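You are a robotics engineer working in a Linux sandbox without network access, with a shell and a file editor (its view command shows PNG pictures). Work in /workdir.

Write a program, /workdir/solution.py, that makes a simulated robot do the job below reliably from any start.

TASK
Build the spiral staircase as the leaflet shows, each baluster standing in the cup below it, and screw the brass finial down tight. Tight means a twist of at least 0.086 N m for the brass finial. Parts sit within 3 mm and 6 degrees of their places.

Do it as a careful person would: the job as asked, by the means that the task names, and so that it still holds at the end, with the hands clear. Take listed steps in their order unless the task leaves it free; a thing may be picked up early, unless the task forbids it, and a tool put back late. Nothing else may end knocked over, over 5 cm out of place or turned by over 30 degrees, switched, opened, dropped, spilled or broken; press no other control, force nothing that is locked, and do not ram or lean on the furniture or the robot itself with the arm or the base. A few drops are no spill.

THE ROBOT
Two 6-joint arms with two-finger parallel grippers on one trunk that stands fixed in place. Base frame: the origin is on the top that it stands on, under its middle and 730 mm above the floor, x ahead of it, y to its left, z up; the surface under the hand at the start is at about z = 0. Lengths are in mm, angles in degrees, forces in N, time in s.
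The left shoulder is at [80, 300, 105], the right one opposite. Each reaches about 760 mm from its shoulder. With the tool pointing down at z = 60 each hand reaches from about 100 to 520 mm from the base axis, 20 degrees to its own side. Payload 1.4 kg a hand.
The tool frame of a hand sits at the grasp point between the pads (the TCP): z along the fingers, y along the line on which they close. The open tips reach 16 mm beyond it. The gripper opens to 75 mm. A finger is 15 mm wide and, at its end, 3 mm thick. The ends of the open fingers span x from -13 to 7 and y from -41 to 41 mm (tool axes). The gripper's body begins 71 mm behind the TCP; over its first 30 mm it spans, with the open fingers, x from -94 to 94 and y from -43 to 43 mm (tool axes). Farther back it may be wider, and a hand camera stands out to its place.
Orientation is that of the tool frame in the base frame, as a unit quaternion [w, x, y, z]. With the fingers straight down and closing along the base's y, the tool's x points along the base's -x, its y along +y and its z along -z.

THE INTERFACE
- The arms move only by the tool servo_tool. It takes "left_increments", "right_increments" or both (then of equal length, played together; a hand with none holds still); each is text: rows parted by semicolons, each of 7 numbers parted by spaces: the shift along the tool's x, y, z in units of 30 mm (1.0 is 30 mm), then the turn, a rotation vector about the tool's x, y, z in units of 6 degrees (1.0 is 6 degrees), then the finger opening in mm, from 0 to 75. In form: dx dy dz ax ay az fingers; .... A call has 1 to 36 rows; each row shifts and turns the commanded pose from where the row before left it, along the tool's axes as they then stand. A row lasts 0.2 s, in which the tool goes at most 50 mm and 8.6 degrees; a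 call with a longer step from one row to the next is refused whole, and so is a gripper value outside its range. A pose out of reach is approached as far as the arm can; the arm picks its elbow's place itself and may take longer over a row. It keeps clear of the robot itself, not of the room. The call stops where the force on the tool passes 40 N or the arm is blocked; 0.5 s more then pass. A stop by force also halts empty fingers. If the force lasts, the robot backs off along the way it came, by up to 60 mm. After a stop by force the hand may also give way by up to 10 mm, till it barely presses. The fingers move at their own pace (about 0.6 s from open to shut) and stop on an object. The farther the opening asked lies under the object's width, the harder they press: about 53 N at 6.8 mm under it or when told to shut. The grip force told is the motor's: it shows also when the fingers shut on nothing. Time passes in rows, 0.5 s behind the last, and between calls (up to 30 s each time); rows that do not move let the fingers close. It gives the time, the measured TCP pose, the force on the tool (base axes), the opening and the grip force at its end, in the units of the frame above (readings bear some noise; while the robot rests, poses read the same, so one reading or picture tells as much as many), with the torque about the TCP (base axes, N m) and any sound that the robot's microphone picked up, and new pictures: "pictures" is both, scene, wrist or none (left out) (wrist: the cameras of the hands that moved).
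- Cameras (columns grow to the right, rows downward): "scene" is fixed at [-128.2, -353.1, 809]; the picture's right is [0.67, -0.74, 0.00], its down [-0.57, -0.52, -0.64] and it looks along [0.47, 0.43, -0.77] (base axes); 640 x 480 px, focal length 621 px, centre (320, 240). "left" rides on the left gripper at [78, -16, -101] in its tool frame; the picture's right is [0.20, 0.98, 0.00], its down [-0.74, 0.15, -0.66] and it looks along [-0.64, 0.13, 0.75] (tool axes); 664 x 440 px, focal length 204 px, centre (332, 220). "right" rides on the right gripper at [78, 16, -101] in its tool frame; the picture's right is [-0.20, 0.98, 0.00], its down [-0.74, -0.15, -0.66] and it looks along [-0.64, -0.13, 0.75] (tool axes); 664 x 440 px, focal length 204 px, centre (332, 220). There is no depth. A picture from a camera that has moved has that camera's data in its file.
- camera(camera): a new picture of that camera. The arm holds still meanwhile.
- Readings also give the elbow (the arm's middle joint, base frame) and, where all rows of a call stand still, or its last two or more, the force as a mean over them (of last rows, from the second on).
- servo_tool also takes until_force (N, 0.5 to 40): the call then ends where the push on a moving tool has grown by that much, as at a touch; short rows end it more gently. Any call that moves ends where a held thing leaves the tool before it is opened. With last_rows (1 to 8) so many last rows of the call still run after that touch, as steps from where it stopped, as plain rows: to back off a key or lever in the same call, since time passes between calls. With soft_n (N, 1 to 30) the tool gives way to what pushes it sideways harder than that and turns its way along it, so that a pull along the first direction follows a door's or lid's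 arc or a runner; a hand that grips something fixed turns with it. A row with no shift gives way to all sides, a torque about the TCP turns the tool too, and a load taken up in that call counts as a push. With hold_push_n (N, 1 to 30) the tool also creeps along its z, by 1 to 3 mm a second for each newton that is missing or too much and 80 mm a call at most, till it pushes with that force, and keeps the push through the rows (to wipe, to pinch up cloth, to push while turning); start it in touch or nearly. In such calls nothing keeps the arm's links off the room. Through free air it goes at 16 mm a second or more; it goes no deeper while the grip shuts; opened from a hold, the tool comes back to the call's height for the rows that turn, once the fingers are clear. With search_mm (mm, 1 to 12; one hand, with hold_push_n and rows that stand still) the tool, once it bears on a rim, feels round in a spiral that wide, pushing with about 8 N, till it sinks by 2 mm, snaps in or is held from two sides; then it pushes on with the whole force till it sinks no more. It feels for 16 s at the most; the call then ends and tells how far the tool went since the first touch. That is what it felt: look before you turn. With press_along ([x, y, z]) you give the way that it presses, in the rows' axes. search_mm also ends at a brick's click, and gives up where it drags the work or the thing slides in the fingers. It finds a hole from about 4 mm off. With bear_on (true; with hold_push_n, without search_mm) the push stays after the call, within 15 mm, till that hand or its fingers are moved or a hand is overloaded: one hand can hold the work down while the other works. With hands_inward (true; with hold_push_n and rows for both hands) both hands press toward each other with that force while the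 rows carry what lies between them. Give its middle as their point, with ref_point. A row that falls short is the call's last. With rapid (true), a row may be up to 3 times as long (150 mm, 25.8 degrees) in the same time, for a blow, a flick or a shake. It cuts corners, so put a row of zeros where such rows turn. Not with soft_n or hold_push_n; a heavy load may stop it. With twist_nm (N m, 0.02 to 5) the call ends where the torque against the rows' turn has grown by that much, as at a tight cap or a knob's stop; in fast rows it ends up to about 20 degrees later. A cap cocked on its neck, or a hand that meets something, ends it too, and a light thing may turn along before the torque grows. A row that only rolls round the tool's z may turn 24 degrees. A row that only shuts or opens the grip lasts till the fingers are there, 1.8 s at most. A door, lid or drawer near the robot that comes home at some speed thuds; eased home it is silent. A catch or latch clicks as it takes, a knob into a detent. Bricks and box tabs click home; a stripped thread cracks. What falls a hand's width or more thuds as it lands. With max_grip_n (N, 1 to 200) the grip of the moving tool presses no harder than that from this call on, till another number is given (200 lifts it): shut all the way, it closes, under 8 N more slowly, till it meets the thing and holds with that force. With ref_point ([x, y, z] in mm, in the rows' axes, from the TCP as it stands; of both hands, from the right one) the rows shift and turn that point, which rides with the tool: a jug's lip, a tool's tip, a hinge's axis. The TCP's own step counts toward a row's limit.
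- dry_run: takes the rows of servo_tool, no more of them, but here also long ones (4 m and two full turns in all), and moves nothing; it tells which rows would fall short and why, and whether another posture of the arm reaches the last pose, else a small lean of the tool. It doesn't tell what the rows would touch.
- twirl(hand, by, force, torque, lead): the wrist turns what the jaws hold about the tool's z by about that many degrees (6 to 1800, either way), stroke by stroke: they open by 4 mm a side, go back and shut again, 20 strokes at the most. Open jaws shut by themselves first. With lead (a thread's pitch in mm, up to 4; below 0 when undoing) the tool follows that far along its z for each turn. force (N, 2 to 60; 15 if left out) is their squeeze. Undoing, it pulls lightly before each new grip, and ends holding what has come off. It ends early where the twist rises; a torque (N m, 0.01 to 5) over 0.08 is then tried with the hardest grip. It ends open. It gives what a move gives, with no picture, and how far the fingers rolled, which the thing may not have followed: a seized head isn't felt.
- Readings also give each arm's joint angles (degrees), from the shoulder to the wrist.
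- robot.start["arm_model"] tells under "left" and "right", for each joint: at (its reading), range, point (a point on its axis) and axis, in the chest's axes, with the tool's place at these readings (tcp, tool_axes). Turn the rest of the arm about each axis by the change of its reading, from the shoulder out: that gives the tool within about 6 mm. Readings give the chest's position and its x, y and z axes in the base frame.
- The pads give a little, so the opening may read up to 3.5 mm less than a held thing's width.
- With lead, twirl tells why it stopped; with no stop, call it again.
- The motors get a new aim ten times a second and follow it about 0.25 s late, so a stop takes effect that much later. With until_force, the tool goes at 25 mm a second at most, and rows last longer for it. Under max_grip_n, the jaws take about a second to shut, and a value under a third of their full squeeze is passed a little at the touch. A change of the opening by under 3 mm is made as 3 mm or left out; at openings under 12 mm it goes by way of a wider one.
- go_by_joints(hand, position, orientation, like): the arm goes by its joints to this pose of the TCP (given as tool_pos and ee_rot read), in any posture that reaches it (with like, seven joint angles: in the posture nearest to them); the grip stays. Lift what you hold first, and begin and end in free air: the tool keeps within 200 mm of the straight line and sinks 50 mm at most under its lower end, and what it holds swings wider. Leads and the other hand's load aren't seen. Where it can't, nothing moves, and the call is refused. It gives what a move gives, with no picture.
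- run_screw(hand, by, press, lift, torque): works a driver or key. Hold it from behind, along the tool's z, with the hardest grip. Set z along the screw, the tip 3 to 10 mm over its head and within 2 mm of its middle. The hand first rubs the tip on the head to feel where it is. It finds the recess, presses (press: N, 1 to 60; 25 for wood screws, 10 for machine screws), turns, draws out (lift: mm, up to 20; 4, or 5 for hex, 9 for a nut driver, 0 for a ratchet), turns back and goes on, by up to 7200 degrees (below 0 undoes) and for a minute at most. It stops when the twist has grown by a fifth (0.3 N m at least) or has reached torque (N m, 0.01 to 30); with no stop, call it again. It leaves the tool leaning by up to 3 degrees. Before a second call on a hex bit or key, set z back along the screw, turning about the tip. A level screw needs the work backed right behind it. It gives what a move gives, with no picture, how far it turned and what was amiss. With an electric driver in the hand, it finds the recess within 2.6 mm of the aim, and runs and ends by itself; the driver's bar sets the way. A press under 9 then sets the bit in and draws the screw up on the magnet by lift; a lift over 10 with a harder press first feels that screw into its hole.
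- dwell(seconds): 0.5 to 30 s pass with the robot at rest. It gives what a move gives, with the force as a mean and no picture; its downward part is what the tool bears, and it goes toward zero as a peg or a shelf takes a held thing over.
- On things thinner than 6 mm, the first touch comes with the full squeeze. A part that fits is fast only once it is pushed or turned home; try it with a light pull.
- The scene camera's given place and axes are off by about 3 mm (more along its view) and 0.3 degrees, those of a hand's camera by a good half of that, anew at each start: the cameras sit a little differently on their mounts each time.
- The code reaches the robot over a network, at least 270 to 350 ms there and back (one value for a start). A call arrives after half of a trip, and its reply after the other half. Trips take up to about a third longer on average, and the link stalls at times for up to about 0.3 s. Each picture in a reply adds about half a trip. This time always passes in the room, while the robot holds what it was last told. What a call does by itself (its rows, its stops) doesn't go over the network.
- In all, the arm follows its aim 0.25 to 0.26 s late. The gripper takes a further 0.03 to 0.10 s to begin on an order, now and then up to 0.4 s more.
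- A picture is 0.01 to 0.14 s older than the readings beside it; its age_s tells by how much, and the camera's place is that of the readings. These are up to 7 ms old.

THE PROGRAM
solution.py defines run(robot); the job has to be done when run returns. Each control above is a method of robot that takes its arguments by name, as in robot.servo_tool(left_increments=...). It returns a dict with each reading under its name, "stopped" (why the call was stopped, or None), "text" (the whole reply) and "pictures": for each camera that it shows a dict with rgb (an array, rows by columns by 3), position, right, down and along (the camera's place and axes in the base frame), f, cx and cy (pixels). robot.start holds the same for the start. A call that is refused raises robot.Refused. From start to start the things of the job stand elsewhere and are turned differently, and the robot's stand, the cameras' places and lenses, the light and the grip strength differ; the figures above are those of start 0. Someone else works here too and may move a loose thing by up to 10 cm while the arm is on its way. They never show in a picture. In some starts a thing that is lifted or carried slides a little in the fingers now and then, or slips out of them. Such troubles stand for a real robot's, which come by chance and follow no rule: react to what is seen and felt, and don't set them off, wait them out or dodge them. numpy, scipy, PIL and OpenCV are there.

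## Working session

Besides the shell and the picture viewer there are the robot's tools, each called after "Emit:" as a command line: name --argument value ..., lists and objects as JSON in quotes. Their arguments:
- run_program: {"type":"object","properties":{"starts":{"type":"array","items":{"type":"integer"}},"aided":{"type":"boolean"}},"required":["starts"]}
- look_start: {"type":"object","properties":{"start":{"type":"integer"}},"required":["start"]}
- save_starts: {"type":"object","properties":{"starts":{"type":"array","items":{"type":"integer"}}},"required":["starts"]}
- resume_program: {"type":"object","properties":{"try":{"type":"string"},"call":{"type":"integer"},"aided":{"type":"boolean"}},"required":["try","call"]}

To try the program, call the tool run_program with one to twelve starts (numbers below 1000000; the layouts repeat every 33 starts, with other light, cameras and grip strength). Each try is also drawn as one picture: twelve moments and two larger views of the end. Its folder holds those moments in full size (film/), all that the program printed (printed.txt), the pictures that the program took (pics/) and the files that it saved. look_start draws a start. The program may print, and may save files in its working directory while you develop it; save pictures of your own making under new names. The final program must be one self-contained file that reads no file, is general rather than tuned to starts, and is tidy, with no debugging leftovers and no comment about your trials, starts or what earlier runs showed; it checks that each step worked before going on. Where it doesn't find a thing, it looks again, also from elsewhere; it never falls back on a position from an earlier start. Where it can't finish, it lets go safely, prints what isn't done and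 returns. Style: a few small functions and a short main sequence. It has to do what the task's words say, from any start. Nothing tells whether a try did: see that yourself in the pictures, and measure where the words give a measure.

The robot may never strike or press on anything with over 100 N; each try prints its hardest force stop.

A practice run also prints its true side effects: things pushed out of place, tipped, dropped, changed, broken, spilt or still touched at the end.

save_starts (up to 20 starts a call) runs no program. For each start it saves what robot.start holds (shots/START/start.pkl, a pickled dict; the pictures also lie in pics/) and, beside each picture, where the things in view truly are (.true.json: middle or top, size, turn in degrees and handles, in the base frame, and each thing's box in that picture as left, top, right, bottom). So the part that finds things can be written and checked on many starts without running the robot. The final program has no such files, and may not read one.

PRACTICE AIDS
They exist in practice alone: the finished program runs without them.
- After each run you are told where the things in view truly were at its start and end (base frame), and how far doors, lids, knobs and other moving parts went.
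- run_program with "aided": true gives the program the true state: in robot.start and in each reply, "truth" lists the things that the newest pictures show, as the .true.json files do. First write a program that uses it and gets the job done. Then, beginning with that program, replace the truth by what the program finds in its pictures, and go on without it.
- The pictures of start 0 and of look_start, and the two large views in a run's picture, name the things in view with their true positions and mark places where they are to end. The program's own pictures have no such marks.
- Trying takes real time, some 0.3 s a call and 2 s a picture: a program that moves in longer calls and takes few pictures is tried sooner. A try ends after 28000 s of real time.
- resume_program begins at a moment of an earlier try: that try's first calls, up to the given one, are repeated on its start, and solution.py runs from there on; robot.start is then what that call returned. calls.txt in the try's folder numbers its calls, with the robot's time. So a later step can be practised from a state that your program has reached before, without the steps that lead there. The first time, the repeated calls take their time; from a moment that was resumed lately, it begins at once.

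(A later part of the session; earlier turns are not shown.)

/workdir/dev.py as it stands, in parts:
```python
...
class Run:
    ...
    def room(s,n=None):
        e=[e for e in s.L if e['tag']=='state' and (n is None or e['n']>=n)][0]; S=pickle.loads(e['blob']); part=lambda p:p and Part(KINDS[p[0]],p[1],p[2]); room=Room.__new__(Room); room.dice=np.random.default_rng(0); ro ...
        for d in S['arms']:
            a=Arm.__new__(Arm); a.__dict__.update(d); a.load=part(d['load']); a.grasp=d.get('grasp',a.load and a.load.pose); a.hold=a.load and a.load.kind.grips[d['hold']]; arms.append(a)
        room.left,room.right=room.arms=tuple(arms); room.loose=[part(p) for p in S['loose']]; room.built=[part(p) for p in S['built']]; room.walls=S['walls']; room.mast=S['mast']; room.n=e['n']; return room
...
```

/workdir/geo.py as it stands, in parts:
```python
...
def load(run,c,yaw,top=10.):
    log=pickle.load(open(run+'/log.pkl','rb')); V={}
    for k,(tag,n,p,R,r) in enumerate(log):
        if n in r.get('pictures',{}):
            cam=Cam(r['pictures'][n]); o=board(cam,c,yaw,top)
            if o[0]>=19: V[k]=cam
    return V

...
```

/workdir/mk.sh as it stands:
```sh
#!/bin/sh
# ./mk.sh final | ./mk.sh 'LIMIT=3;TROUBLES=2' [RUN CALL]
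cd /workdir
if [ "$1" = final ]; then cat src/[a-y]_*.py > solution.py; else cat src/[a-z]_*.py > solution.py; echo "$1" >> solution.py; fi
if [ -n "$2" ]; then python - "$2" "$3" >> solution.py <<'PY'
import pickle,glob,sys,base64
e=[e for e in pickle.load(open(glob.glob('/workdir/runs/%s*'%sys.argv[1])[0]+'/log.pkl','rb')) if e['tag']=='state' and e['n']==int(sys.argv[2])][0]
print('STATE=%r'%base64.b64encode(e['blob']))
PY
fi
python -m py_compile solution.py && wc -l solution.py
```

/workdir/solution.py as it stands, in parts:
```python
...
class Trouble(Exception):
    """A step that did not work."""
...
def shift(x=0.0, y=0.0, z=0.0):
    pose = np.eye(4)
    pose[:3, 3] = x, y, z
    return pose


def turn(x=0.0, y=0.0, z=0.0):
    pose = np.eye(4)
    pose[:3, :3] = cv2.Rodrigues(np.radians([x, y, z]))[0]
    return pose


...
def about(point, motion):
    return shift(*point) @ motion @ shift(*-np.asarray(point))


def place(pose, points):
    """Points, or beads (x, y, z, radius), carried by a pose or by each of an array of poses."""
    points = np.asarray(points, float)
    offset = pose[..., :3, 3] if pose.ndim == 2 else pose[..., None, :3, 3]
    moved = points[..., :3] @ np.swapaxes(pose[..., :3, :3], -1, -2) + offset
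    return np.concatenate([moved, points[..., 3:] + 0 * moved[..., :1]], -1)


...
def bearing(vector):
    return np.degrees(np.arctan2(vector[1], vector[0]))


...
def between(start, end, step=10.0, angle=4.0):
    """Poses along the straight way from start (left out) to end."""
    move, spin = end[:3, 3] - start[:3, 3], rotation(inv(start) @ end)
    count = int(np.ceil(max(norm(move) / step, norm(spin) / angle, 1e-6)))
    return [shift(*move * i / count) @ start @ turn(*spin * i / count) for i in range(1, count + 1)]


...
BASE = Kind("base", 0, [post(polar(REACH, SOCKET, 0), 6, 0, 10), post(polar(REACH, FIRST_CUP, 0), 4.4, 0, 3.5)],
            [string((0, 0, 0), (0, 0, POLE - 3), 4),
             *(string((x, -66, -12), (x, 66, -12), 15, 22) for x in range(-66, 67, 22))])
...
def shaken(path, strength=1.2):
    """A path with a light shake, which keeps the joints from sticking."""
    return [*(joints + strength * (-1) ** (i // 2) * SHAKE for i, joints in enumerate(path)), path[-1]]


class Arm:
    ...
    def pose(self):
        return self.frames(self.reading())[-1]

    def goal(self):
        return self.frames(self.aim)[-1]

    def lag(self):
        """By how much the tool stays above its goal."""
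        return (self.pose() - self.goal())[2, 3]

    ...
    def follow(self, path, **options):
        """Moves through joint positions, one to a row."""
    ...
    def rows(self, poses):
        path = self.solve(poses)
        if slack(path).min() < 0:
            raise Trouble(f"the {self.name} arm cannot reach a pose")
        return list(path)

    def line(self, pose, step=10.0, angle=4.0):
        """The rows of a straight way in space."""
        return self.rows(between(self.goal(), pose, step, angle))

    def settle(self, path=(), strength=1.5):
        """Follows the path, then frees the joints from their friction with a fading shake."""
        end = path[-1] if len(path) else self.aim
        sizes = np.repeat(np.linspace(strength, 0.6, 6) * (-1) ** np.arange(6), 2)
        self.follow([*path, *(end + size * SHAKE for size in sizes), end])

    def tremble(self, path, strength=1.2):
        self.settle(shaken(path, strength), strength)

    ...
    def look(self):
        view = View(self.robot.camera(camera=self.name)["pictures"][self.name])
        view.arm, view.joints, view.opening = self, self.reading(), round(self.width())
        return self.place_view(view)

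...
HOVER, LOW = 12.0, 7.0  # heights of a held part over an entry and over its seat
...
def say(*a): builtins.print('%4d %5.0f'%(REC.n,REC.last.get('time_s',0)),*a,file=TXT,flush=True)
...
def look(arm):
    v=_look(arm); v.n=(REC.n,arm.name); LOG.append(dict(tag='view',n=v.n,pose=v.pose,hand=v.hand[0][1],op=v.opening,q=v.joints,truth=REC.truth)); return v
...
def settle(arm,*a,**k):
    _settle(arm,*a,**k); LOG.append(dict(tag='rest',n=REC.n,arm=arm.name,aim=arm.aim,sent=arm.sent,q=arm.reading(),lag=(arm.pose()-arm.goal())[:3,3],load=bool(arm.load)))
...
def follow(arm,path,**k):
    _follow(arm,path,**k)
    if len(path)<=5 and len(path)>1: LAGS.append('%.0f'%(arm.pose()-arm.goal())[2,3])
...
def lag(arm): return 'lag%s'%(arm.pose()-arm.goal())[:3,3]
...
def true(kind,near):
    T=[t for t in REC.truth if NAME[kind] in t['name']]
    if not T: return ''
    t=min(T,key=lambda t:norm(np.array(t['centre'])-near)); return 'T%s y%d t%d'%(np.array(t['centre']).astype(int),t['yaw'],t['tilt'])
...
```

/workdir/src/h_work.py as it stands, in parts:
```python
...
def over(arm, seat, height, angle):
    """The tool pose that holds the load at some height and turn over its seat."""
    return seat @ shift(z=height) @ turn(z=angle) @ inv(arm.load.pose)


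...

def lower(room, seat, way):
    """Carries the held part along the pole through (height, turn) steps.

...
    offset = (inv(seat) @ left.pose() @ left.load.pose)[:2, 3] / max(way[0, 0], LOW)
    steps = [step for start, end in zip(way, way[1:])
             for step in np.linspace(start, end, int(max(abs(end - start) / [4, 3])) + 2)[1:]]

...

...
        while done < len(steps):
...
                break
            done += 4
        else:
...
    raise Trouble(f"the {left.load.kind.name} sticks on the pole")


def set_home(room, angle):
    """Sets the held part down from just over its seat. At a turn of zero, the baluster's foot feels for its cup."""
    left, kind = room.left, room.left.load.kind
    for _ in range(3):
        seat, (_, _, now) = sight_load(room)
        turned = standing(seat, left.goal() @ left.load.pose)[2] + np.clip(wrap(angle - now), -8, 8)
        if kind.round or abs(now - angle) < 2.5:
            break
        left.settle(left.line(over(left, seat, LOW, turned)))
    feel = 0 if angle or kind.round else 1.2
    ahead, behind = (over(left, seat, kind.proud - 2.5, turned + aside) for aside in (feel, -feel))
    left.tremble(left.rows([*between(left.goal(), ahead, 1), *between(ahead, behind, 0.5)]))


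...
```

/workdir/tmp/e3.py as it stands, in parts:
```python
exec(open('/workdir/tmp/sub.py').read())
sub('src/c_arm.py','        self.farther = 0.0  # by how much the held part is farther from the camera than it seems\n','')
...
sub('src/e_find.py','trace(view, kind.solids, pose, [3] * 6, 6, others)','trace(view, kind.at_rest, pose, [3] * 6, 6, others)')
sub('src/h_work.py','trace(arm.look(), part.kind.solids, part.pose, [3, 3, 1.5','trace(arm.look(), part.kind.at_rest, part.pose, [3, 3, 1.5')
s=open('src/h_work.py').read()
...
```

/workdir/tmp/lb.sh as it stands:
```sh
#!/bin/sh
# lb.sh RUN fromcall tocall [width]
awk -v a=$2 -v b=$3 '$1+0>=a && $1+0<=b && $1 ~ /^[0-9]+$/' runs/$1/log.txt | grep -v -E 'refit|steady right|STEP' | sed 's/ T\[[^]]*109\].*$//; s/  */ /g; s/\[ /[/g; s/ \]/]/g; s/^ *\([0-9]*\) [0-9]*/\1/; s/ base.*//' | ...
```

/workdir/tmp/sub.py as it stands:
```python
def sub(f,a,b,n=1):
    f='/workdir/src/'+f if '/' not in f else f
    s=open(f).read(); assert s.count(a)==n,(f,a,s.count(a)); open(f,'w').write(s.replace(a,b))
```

```bash
cd /workdir; grep -E 'EXP|stuck|Trouble|Error' $(ls -d runs/* | tail -1)/log.txt | sed 's/  */ /g' | cut -c1-150
```

```text
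 209 578 EXP shake -1 -2 -3 -3 rot [-0.3 0.4 -0.1] T 1 up 2 6 7 7 6 6 T[402 122 109] y-3 t0
 221 601 EXP plain -3 -3 -2 -2 rot [-0.4 0.8 0. ] T 1 up 1 7 7 9 8 6 T[402 122 109] y-3 t0
 233 624 EXP up1.2+shake -1 -2 -2 -1 rot [-0.5 0.2 -0.2] T 1 up 6 6 7 8 7 5 T[402 122 109] y-3 t0
 245 646 EXP up1.2 -3 -3 -3 -4 rot [-0.7 0.7 -0.2] T 1 up 6 6 7 8 7 6 T[402 122 109] y-3 t0
 257 670 EXP wob2 -1 -0 -3 -2 rot [-0.2 -0.8 -0.1] T 2 up 5 7 8 7 8 6 T[402 122 109] y-3 t0
 268 691 EXP up1+wob2 0 8 1 11 rot [ 1.4 -1.7 -0.5] T 2 up 7 7 8 8 6 T[402 122 109] y-3 t0
 279 713 EXP up1+rock2 1 1 -0 1 rot [-0.3 -0.6 -0.3] T 2 up 6 7 6 9 8 T[402 122 109] y-3 t0
 291 736 EXP down1+shake -1 -3 -0 -1 rot [-0.2 -0.2 -0.3] T 2 up -1 5 7 7 9 6 T[402 122 109] y-3 t0
 303 759 EXP x+1.2 shake -2 -1 -4 -1 rot [-0.3 -0.4 -0.2] T 0 up 6 7 8 9 9 6 T[402 122 109] y-3 t0
 315 782 EXP x-1.2 shake 1 1 -1 1 rot [ 0.1 -0.4 -0.4] T 2 up 4 4 7 9 10 8 T[402 122 109] y-3 t0
 321 795 EXP up2.2+shake 2 16 rot [ 1.5 -2.1 -1. ] T 3 up 5 5 T[402 122 109] y-3 t0
 333 821 EXP shake slow -2 -1 -2 -1 rot [-0.3 -0.6 -0.3] T 2 up 9 8 9 9 9 7 T[402 122 109] y-3 t0
```

```bash
cd /workdir
cat > tmp/e4.py <<'E'
exec(open('/workdir/tmp/sub.py').read())
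s=open('src/h_work.py').read()
def swap(s,a,b,new):
    i=s.index(a); j=s.index(b,i); return s[:i]+new+s[j:]
s=swap(s,'def lower(','def set_home','''def lower(room, seat, way):
    """Carries the held part along the pole through (height, turn) steps.

    A bore that drags bends the arm upward and then jams, so the part leans against that, and anew wherever it binds."""
    left, done, outward = room.left, 0, turn(z=bearing(seat[:3, 3] - room.left.root))
    offset = (inv(seat) @ left.pose() @ left.load.pose)[:2, 3] / max(way[0, 0], LOW)
    steps = [step for start, end in zip(way, way[1:])
             for step in np.linspace(start, end, int(max(abs(end - start) / [4, 3])) + 2)[1:]]

    def poses(stretch, lean):
        return [about(place(seat, (0, 0, height + 8)), turn(*place(outward, (*lean, 0)) * min(height / 25, 1)))
                @ over(left, seat @ shift(*offset * height), height, angle) for height, angle in stretch]

    for lean in ((0, 0.7), (0, 1.6), (1.2, 1.2), (-1.2, 1.2), (0, 2.5), (2, 0.5), (-2, 0.5), (0, -0.5)):
        if lean != (0, 0.7):
            left.tremble(left.line(poses([steps[done]], lean)[0], 4))
        while done < len(steps):
            left.follow(shaken(left.rows(poses((steps + steps[-1:] * 3)[done:done + 4], lean))))
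            if left.lag() > 7:
                break
            done += 4
        else:
            return left.settle()
        done = int(np.clip(done + 2 - left.lag() // 4, 0, len(steps) - 1))
    left.tremble(left.line(poses([steps[done]], (0, 0))[0], 4))
    raise Trouble(f"the {left.load.kind.name} sticks on the pole")


''')
open('src/h_work.py','w').write(s)
E
python tmp/e4.py
cat > exp31.py <<'E'

_low=lower
def lower(room, seat, way):
    left=room.left; h0,a0=way[0]; good=left.load.pose; top=left.goal(); O=turn(z=bearing(seat[:3,3]-left.root))
    for e in ((0,0),(0,-2.2),(0,-3),(2.2,0),(-2.2,0),(0,1.5),(1.8,-1.8),(-1.8,-1.8),(0,0)):
        hub=place(top@good,(0,0,8)); E=about(hub,turn(*place(O,(*e,0))))
        left.load.pose=inv(E@top)@top@good; left.settle(left.line(E@top)); LAGS.clear()
        try: _low(room,seat,np.array([way[0],(h0-80,a0+10)]))
        except Trouble: say('   lags STUCK',*LAGS)
        say('EXP',e); left.load.pose=good
        hub=place(left.goal()@good,(0,0,8)); U=turn(*place(O,(0,-.7,0)))
        for p in between(left.goal(),top,14):
            left.follow(shaken(left.line(about(place(p@good,(0,0,8)),U)@p,3.6)))
            if left.lag()<-12: say('stuck going up'); left.settle()
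        left.settle(left.line(top)); left.look(); say('   top',lag(left),true(BASE,0))
    raise Enough
E
./mk.sh 'LIMIT=99;TROUBLES=1' 029_start18 188; cat exp31.py >> solution.py
```

```text
1868 solution.py
```

Emit:
resume_program --try "029_start18" --call 188 --aided true

```text
start 18: the program ran to its end; ended at 895 s after 165 calls; force stops 0; side effects: stair tread is still touched; picture: runs/031_start18/film.png
truly, at the start (base frame, mm): tiled stair base middle [402.0, 122.0, 109.0], turned -3.0 degrees; stair tread middle [270.0, -32.0, 42.0], turned -90.0 degrees; stair tread middle [270.0, -129.0, 42.0], turned -90.0 degrees; stair tread middle [157.0, 100.0, 35.0], turned -50.0 degrees; stair tread middle [367.0, -27.0, 40.0], turned 17.0 degrees; stair tread middle [98.0, -20.0, 35.0], turned 74.0 degrees; stair tread middle [500.0, -102.0, 37.0], turned 17.0 degrees; stair tread middle [282.0, 375.0, 35.0], turned 93.0 degrees; stair landing middle [235.0, 254.0, 38.0], turned -93.0 degrees; pole sleeve middle [242.0, 120.0, 33.0], turned -90.0 degrees; newel post middle [242.0, 70.0, 39.0], turned -90.0 degrees; brass finial middle [295.0, 59.0, 9.0], turned -36.0 degrees; glazed side panel middle [433.0, -294.0, 45.0], turned -90.0 degrees; glazed side panel middle [471.0, -294.0, 45.0], turned -90.0 degrees; glazed roof panel middle [352.0, -282.0, 9.0], turned -90.0 degrees; glazed roof panel middle [260.0, -282.0, 9.0], turned -90.0 degrees
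truly, at the end (base frame, mm): tiled stair base middle [402.0, 122.0, 109.0], turned -3.0 degrees; stair tread middle [420.0, 98.0, 244.0], turned -67.0 degrees; stair tread middle [367.0, -27.0, 40.0], turned 17.0 degrees; stair tread middle [500.0, -102.0, 37.0], turned 17.0 degrees; stair tread middle [282.0, 375.0, 35.0], turned 93.0 degrees; stair landing middle [235.0, 254.0, 38.0], turned -93.0 degrees; glazed roof panel middle [260.0, -282.0, 9.0], turned -90.0 degrees; cactus house footing middle [320.0, -490.0, 56.0], turned -90.0 degrees; glazed roof panel middle [352.0, -282.0, 9.0], turned -90.0 degrees; staircase leaflet middle [622.0, 171.0, 133.0], turned -91.0 degrees; glazed side panel middle [433.0, -294.0, 45.0], turned -90.0 degrees; glazed side panel middle [471.0, -294.0, 45.0], turned -90.0 degrees; crested ridge middle [445.0, -490.0, 21.0], turned -90.0 degrees; blue cactus planter middle [243.0, -631.0, 17.0], turned -87.0 degrees; potting bench middle [312.0, -675.0, 22.0], turned -90.0 degrees; door gable middle [435.0, -654.0, 74.0], turned 0.0 degrees
built 2 real 492 troubles 0 []
```

```bash
cd /workdir; grep -E 'EXP|stuck|Trouble|Error|lags|top' $(ls -d runs/* | tail -1)/log.txt | sed 's/  */ /g; s/way.*//; s/^ *[0-9]* [0-9]*//' | cut -c1-110 | paste - - -
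```

```text
 lags 2 1 2 3 4 1 	 EXP (0, 0)	 top lag[-0.1 1.4 3.4] T[402 122 109] y-3 t0
 lags 2 1 4 4 5 9 3 	 EXP (0, -2.2)	 top lag[0.1 1.2 5.7] T[402 122 109] y-3 t0
 lags 4 13 2 5 7 6 5 	 EXP (0, -3)	 top lag[0.3 1.6 4.4] T[402 122 109] y-3 t0
 lags 1 4 4 5 4 7 5 	 EXP (2.2, 0)	 stuck going up
 top lag[-0.4 1.3 1.2] T[402 122 109] y-3 t0	 lags 2 14 1 3 5 7 11 4 	 EXP (-2.2, 0)
 top lag[0.2 1.5 2.1] T[402 122 109] y-3 t0	 lags 1 4 5 5 6 6 	 EXP (0, 1.5)
 top lag[0.1 1.5 4.9] T[402 122 109] y-3 t0	 lags 5 1 3 5 4 3 	 EXP (1.8, -1.8)
 top lag[0. 0.6 1.4] T[402 122 109] y-3 t0	 lags 2 5 4 6 10 2 1 	 EXP (-1.8, -1.8)
 top lag[-0.1 1.4 4.9] T[402 122 109] y-3 t0	 lags 1 -2 -3 1 4 5 	 EXP (0, 0)
 top lag[0.3 0.9 1.2] T[402 122 109] y-3 t0		
```

```bash
cd /workdir; wc -l src/*.py; cat src/h_work.py | cut -c1-170
```

```text
  143 src/a_geometry.py
  345 src/b_vision.py
  128 src/b_zparts.py
  146 src/c_arm.py
  147 src/d_room.py
  112 src/e_find.py
  143 src/f_survey.py
  151 src/g_plan.py
  378 src/h_work.py
   67 src/i_main.py
  106 src/z_dev.py
 1866 total
# ---------------------------------------------------------------- taking and putting down

SQUEEZE = 40.0


def hiders(parts, pose):
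    """The solids of those parts that stand near enough to a pose to hide what is there."""
    return [(part.kind.solids, part.pose) for part in parts if norm((part.pose - pose)[:3, 3]) < 130]


def across(view, prior, pose):
    """The pose, put as far from the camera as the prior: one view does not tell how far off a round thing is."""
    ray = unit(pose[:3, 3] - view.eye)
    return shift(*ray * (ray @ (prior - pose)[:3, 3])) @ pose


def in_hand(arm, view, edges):
    """The pose of the held part, by its edges in a view."""
    hand = fuse([(view, 0, (place(arm.grasp, edges[0]), *edges[1:]))], [arm.pose()], [[2.5, 1.5, 2.5, 1.5, 2.5, 1.5]])[0]
    return across(view, arm.pose() @ arm.grasp, hand @ arm.grasp) if arm.load.kind.round else hand @ arm.grasp


def refit(room, arm, part, reach):
    """Corrects the pose of a loose part by a look from the hand. Tells whether the part is there."""
    others = hiders(without(room.parts, part), part.pose)
    pose, share, _ = trace(arm.look(), part.kind.at_rest, part.pose, [3, 3, 1.5, 2, 2, 3], reach, others)
    if share > part.kind.share - 0.15:
        part.pose = pose
    return part.pose is pose and share > 0


def approach(room, arm, part, grip):
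    """Brings the open fingers round a part, looking at it on the way."""
    arm.grip(grip.opening)
    far = room.comfort(arm, [backed(part.pose @ grip.pose, distance) for distance in (60, 80)]).min() > 10
    room.travel(arm, arm.solve(backed(part.pose @ grip.pose, 80 if far else STANDOFF)))
    part.lost = not refit(room, arm, part, 14)
    if part.lost:
        raise Trouble(f"the {part.kind.name} is not where it was")
    for distance in (STANDOFF, 10)[not far:]:
        arm.reach(backed(part.pose @ grip.pose, distance), distance / 4)
        refit(room, arm, part, 5)
    arm.reach(part.pose @ grip.pose)


def take(room, arm, part, grip, lift=45.0):
    """Picks a part up and measures how it lies in the fingers."""
    room.failures[grip] += 1
    approach(room, arm, part, grip)
    arm.grasp = shift(*(inv(arm.pose()) @ arm.goal())[:3, 3] * [1, 0, 1]) @ inv(grip.held.pose)
    arm.grip(0, SQUEEZE)
    room.loose.remove(part)
    arm.load, arm.hold, arm.mishaps = Part(part.kind, arm.grasp), grip.held, 0
    arm.tremble(arm.line(shift(z=min(lift, 22)) @ arm.goal(), 2.5))
    if lift > 22:
        arm.settle(arm.line(shift(z=lift - 22) @ arm.goal()))
    view, expected = arm.look(), arm.pose() @ arm.load.pose
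    _, share, edges = trace(view, part.kind.solids, expected, [2, 2, 2, 3, 3, 3], 8, hiders(room.parts, expected))
    if share < part.kind.share - 0.08:
        arm.mishaps += 1
        raise Trouble(f"the {part.kind.name} lies askew in the fingers")
    arm.load.pose = arm.grasp = inv(arm.pose()) @ in_hand(arm, view, edges)
    room.failures[grip] -= 1


def let_go(room, arm):
    """Opens the fingers and backs off. The part is among the loose ones again."""
    part, arm.load = Part(arm.load.kind, arm.pose() @ arm.load.pose), None
    room.loose.append(part)
    arm.grip(arm.hold.opening)
    arm.settle(arm.line(backed(arm.goal(), STANDOFF)))
    return part


def put_down(room, arm, pose):
    """Lays the held part on the table."""
    goal = pose @ inv(arm.load.pose)
    goal[2, 3] -= place(pose, arm.load.kind.corners)[:, 2].min()
    room.travel(arm, arm.solve(shift(z=45) @ goal))
    arm.reach(shift(z=10) @ goal)
    arm.tremble(arm.line(shift(z=-1) @ goal, 2))
    part = let_go(room, arm)
    part.lost = not refit(room, arm, part, 10)


def restage(room, plan, parts):
    """Moves one of some parts, with either hand, to where the left hand can do better with it."""
    for arm in room.arms:
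        room.park(arm)
    options = [(*plan.best_restaging(arm, part), arm, part) for arm in room.arms for part in parts]
    cost, grip, pose, arm, part = min(options, key=lambda option: option[0])
    if cost > 999:
        raise Trouble(f"neither hand can get at a {plan.kind.name}")
    take(room, arm, part, grip)
    put_down(room, arm, pose)


def set_aside(room, arm):
    """Lays the held part on a free place of the table."""
    _, _, pose = Plan(room, arm.load.kind, room.parts).best_place(arm, [arm.hold], [0], room.parts)
    if pose is None:
        raise Trouble(f"there is no place for the {arm.load.kind.name}")
    put_down(room, arm, pose)


# ---------------------------------------------------------------- bringing a part to its seat

def outlines(room, part, below):
    """Corrects a part's pose by a look from the left hand. Gives the view, its edges, and pose and edges of a part below it."""
    view, near = room.left.look(), hiders(without(without(room.parts, below), part), part.pose)
    pose, share, edges = trace(view, part.kind.solids, part.pose, [2] * 6, 8, [*near, (below.kind.solids, below.pose)])
    mark, mark_share, mark_edges = trace(view, below.kind.solids, below.pose, [2, 2, 1, 0.1, 0.1, 2], 10,
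                                         [*near, (part.kind.solids, pose)])
    part.lost = share < 0.3
    if part.lost:
        raise Trouble(f"the {part.kind.name} is not where it should be")
    part.pose = in_hand(room.left, view, edges) if room.left.load else pose
    return view, edges, *((mark, mark_edges) if mark_share > 0.3 else (below.pose, None))


def sight_entry(room, part):
    """Looks at a part near the pole's tip and corrects its pose. Gives its seat as it shows from there."""
    (seat, entry), tip = room.next_seat(part.kind), room.base @ shift(z=POLE)
    rod = Kind("pole", 0, [post((0, 0, 0), 2.8, -min(110, entry), 0, BRASS)], [(0, 0, 0, 3)])
    view, _, found, edges = outlines(room, part, Part(rod, tip))
    room.built[0].lost = edges is None
    if edges is None:
        raise Trouble("the pole is not where it should be")
    return shift(*(across(view, tip, found) - tip)[:3, 3]) @ seat


def sight(room, part):
    """Looks at a part near its seat and corrects its pose and the base's. Gives the seat as it shows from there."""
    (seat, entry), below = room.next_seat(part.kind), room.built[-1 if len(room.built) > 2 else 0]
    view, edges, mark, mark_edges = outlines(room, part, below)
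    tiles = tile_edges(view, mark @ inv(below.pose) @ room.base)
    room.built[0].lost = tiles is None and mark_edges is None and part.kind is NEWEL
    if room.built[0].lost:
        raise Trouble("the base is not where it should be")
    off, height, angle = standing(mark @ inv(below.pose) @ seat, part.pose)
    threaded = off < 6 and height < entry - 1
    sightings = [(view, index, found) for index, found in enumerate((tiles, mark_edges, edges)[:2 + threaded]) if found is not None]
    if sightings:
        poses = [room.base, below.pose, seat @ shift(z=height) @ turn(z=angle)]
        doubts = [[2, 2, 1, 0.3, 0.3, 2], [0.1, 0.1, 0.1, 0.2, 0.2, 0.1 if below.kind is BASE else 2], [0.3, 0.3, 3, 2, 2, 3]]
        base, mark, pose = fuse(sightings, poses, doubts, stacked=3)
        part.pose, seat = pose if threaded else part.pose, mark @ inv(below.pose) @ seat
        room.move_base(levelled(base))
    return seat


def sight_load(room, at_entry=False):
    """Looks how the held part lies in the left hand. Gives its seat, and how it stands to that."""
    left = room.left
    part = Part(left.load.kind, left.pose() @ left.load.pose)
    seat = sight_entry(room, part) if at_entry else sight(room, part)
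    left.load.pose = inv(left.pose()) @ part.pose
    return seat, standing(seat, part.pose)


def over(arm, seat, height, angle):
    """The tool pose that holds the load at some height and turn over its seat."""
    return seat @ shift(z=height) @ turn(z=angle) @ inv(arm.load.pose)


def touch_down(room, angle):
    """Stands the newel post on the tiles beside its socket. Level with them, its tip shows how far off it is."""
    left, (seat, _) = room.left, sight_load(room)
    spots = np.array([seat @ turn(z=angle) @ shift(*polar(17, side * a, 0)) @ turn(z=-angle) for side in (1, -1) for a in (60, 90, 120)])
    spots = spots[abs((inv(room.base) @ spots)[:, :2, 3]).max(1) < 68]
    spot = max(spots, key=lambda spot: room.comfort(left, over(left, spot, 0, angle)))
    left.settle(left.line(over(left, spot, 22, angle)))
    free = left.lag()
    for depth in (-5, -9, -13, -17):
        left.tremble(left.line(over(left, spot, depth, angle), 2))
        if left.lag() > free + 4:
            break
    seat, (_, height, _) = sight_load(room)
    ray = unit((left.load.pose - left.mount)[:3, 3])
    left.load.pose = left.grasp = shift(*ray * height / -((inv(seat) @ left.pose())[2, :3] @ ray)) @ left.load.pose
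    left.settle(left.line(over(left, spot, 22, angle)))


def thread(room, plan, angle):
    """Sets the held part over the pole's tip or into its socket, trying nearer and farther if it does not go on."""
    left, depth, on_pole = room.left, max(plan.entry - 11, plan.kind.proud - 3), plan.kind is not NEWEL
    room.travel(left, left.solve(over(left, plan.seat, plan.entry + HOVER, angle)))
    left.trim()
    if not on_pole:
        touch_down(room, angle)
        left.reach(over(left, room.next_seat(NEWEL)[0], plan.entry + HOVER, angle))
    away = unit((plan.seat - left.pose() @ left.mount)[:3, 3] * [1, 1, 0])
    for farther in (0, 2, -2, 4, -4, 0):
        for look in range(3):
            seat = shift(*farther * away) @ sight_load(room, on_pole)[0]
            if look and standing(seat, left.pose() @ left.load.pose)[0] < 1:
                break
            left.reach(over(left, seat, plan.entry + 5, angle), 1.2)
        left.tremble(left.line(over(left, seat, depth, angle), 1))
        seat, (off, height, _) = sight_load(room, on_pole)
        if off < 6 and -4 < height < depth + 5:
            return depth
        left.reach(shift(z=plan.entry + 8 - depth) @ left.goal())
    room.built[0].lost = True
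    raise Trouble(f"the {plan.kind.name} does not go on")


def lower(room, seat, way):
    """Carries the held part along the pole through (height, turn) steps.

    A bore that drags bends the arm upward and then jams, so the part leans against that, and anew wherever it binds."""
    left, done, outward = room.left, 0, turn(z=bearing(seat[:3, 3] - room.left.root))
    offset = (inv(seat) @ left.pose() @ left.load.pose)[:2, 3] / max(way[0, 0], LOW)
    steps = [step for start, end in zip(way, way[1:])
             for step in np.linspace(start, end, int(max(abs(end - start) / [4, 3])) + 2)[1:]]

    def poses(stretch, lean):
        return [about(place(seat, (0, 0, height + 8)), turn(*place(outward, (*lean, 0)) * min(height / 25, 1)))
                @ over(left, seat @ shift(*offset * height), height, angle) for height, angle in stretch]

    for lean in ((0, 0.7), (0, 1.6), (1.2, 1.2), (-1.2, 1.2), (0, 2.5), (2, 0.5), (-2, 0.5), (0, -0.5)):
        if lean != (0, 0.7):
            left.tremble(left.line(poses([steps[done]], lean)[0], 4))
        while done < len(steps):
            left.follow(shaken(left.rows(poses((steps + steps[-1:] * 3)[done:done + 4], lean))))
            if left.lag() > 7:
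                break
            done += 4
        else:
            return left.settle()
        done = int(np.clip(done + 2 - left.lag() // 4, 0, len(steps) - 1))
    left.tremble(left.line(poses([steps[done]], (0, 0))[0], 4))
    raise Trouble(f"the {left.load.kind.name} sticks on the pole")


def set_home(room, angle):
    """Sets the held part down from just over its seat. At a turn of zero, the baluster's foot feels for its cup."""
    left, kind = room.left, room.left.load.kind
    for _ in range(3):
        seat, (_, _, now) = sight_load(room)
        turned = standing(seat, left.goal() @ left.load.pose)[2] + np.clip(wrap(angle - now), -8, 8)
        if kind.round or abs(now - angle) < 2.5:
            break
        left.settle(left.line(over(left, seat, LOW, turned)))
    feel = 0 if angle or kind.round else 1.2
    ahead, behind = (over(left, seat, kind.proud - 2.5, turned + aside) for aside in (feel, -feel))
    left.tremble(left.rows([*between(left.goal(), ahead, 1), *between(ahead, behind, 0.5)]))


def accept(room, part, seat):
    """Counts a part as built if its bore and, on a tread or the landing, the baluster's foot are in their places."""
    kind, first = part.kind, len(room.built) == 2
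    sag = np.eye(4) if kind.round else about((0, 0, RISE / 2), turn(-1, 0.3) if first else turn(-0.3, 1.9))
    (off, height, angle), tilt = standing(seat, part.pose), (inv(seat @ sag) @ part.pose)[2]
    in_cup = tilt[2] > 0.996 if kind.round else abs(angle) < 3.9 and REACH * tilt[0] + height / 2 < 1.8
    if off < 3 and -3.5 < height < kind.proud + 3.5 and in_cup:
        room.loose.remove(part)
        room.built.append(Part(kind, room.next_seat(kind)[0] @ sag))


def install(room, plan):
    """Brings the held part from anywhere down to its seat, or as near to it as this grip allows."""
    left = room.left
    pose = left.pose() @ left.load.pose
    cost, way = plan.way_down(left.hold, pose if plan.threaded(pose) else None)
    if plan.threaded(pose):
        way = np.vstack([standing(plan.seat, pose)[1:], *([way] if cost < np.inf else [])])
    elif cost == np.inf or left.mishaps > 1:
        return set_aside(room, left)
    else:
        way = np.minimum(way, [thread(room, plan, way[0, 1]), np.inf])
    if plan.kind not in (NEWEL, FINIAL):
        lower(room, room.next_seat(plan.kind)[0], np.vstack([way, (LOW, way[-1, 1])]))
    if plan.kind not in (NEWEL, FINIAL) or plan.threaded(pose):
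        set_home(room, way[-1, 1])
    part = let_go(room, left)
    accept(room, part, sight(room, part))


def advance(room, kind):
    """Takes the next step toward having a part of this kind in its place. One that lies on the base comes first."""
    if room.right.load:
        set_aside(room, room.right)
    room.park(room.right)
    parts = [part for part in room.loose if part.kind is kind]
    begun = [part for part in parts if abs(place(inv(room.base), part.middle())[:2]).max() < 75][:1]
    plan = Plan(room, kind, [part for part in room.parts if part not in begun])
    if room.left.load:
        install(room, plan)
    elif not parts:
        search(room, kind, room.base[:3, 3])
    elif pick := plan.best_pick(begun or parts):
        take(room, room.left, *pick, LOW if plan.threaded(pick[0].pose) else 45)
    elif begun and plan.threaded(begun[0].pose):
        raise Trouble(f"the {kind.name} on the pole is out of reach")
    else:
        restage(room, plan, begun or parts)


# ---------------------------------------------------------------- screwing the finial down

TWIST = 0.15  # N m at which a stroke ends
WRENCH = tool((0, 0, 13), 0, 75) @ shift(z=-7)  # the tool's pose in the frame of the finial's seat


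def orbit(room):
    """The tool poses of the longest clockwise stroke round the finial that is clear."""
    left, centre = room.left, room.built[-1].pose[:3, 3]
    poses = shift(*centre) @ joint_turns(2, bearing(centre - left.root) + np.arange(57, -58, -6)) @ WRENCH
    clear = room.comfort(left, [poses, backed(poses, STANDOFF)], opening=34, parts=room.built[:-1]).min(0) > LEAST
    poses = max((poses[run][clear[run]] for run in np.split(np.arange(len(poses)), np.flatnonzero(~clear))), key=len)
    if len(poses) < 6:
        raise Trouble("there is no room to turn the finial")
    return poses


def find_axis(room):
    """Looks at the finial from both ends of the stroke. Gives the gap that is left under it."""
    left, poses, (sleeve, finial), sightings = room.left, backed(orbit(room), STANDOFF), room.built[-2:], []
    room.travel(left, left.solve(poses[-1]))
    for path in (poses[-1:], poses[::-1]):
        left.settle(left.rows(path))
        view = left.look()
        for index, part in enumerate((finial, sleeve)):
            pose = part.pose @ shift(z=3 * (part is finial))
            _, share, edges = trace(view, part.kind.solids, pose, [4, 4, 3, 0.1, 0.1, 1], 12, hiders(without(room.built, part), pose))
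            if share > 0.3:
                sightings.append((view, index, edges))
    if sum(index == 0 for _, index, _ in sightings) < 2:
        room.built[0].lost = True
        raise Trouble("the finial is not where it should be")
    top, below = fuse(sightings, [finial.pose @ shift(z=3), sleeve.pose], [[5, 5, 3, 0.1, 0.1, 1]] * 2, [0.5, 0.5, 0.5, 0.1, 0.1, 0.1])
    room.move_base(shift(*(top - finial.pose)[:2, 3]) @ room.base)
    return (top - below)[2, 3] - SLEEVE.height


def stroke(arm, poses):
    """Grips the finial, turns it through the poses and lets go. Tells whether the twist has ended the turn."""
    arm.grip(0, 45)
    if not arm.holding():
        raise Trouble("the fingers have missed the finial")
    path = np.array(arm.rows(shift(z=-1) @ poses))
    try:
        arm.follow(path[1:6] + 0.8 * FRICTION * np.clip(np.diff(path[:6], axis=0) / 0.3, -1, 1), twist_nm=TWIST)
    except Trouble:
        if "torque" not in (arm.reply["stopped"] or ""):
            raise
        arm.droop, droop = np.zeros(6), arm.droop
        arm.grip(34)
        arm.anchor()
        arm.droop = droop
        return True
    arm.tremble(list(path[5:]))
    arm.grip(34)
    return False


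def tighten(room):
    """Screws the finial down until two strokes in a row end at the twist, with no gap left under it."""
    left, stops = room.left, 0
    left.hold = FINIAL.grips[0]
    left.grip(34)
    for _ in range(16):
        gap = find_axis(room)
        if stops >= 2 and gap < 2.5:
            return
        poses, stops = orbit(room), 0
        left.reach(poses[0])
        for _ in range(6):
            stops = stops + 1 if stroke(left, poses) else 0
            here = np.argmin(norm(left.solve(poses) - left.aim, axis=1))
            left.settle(left.rows(poses[here::-1]))
            if stops >= 2:
                break
        left.settle(left.line(backed(poses[0], STANDOFF)))
    raise Trouble("the finial does not get tight")
```

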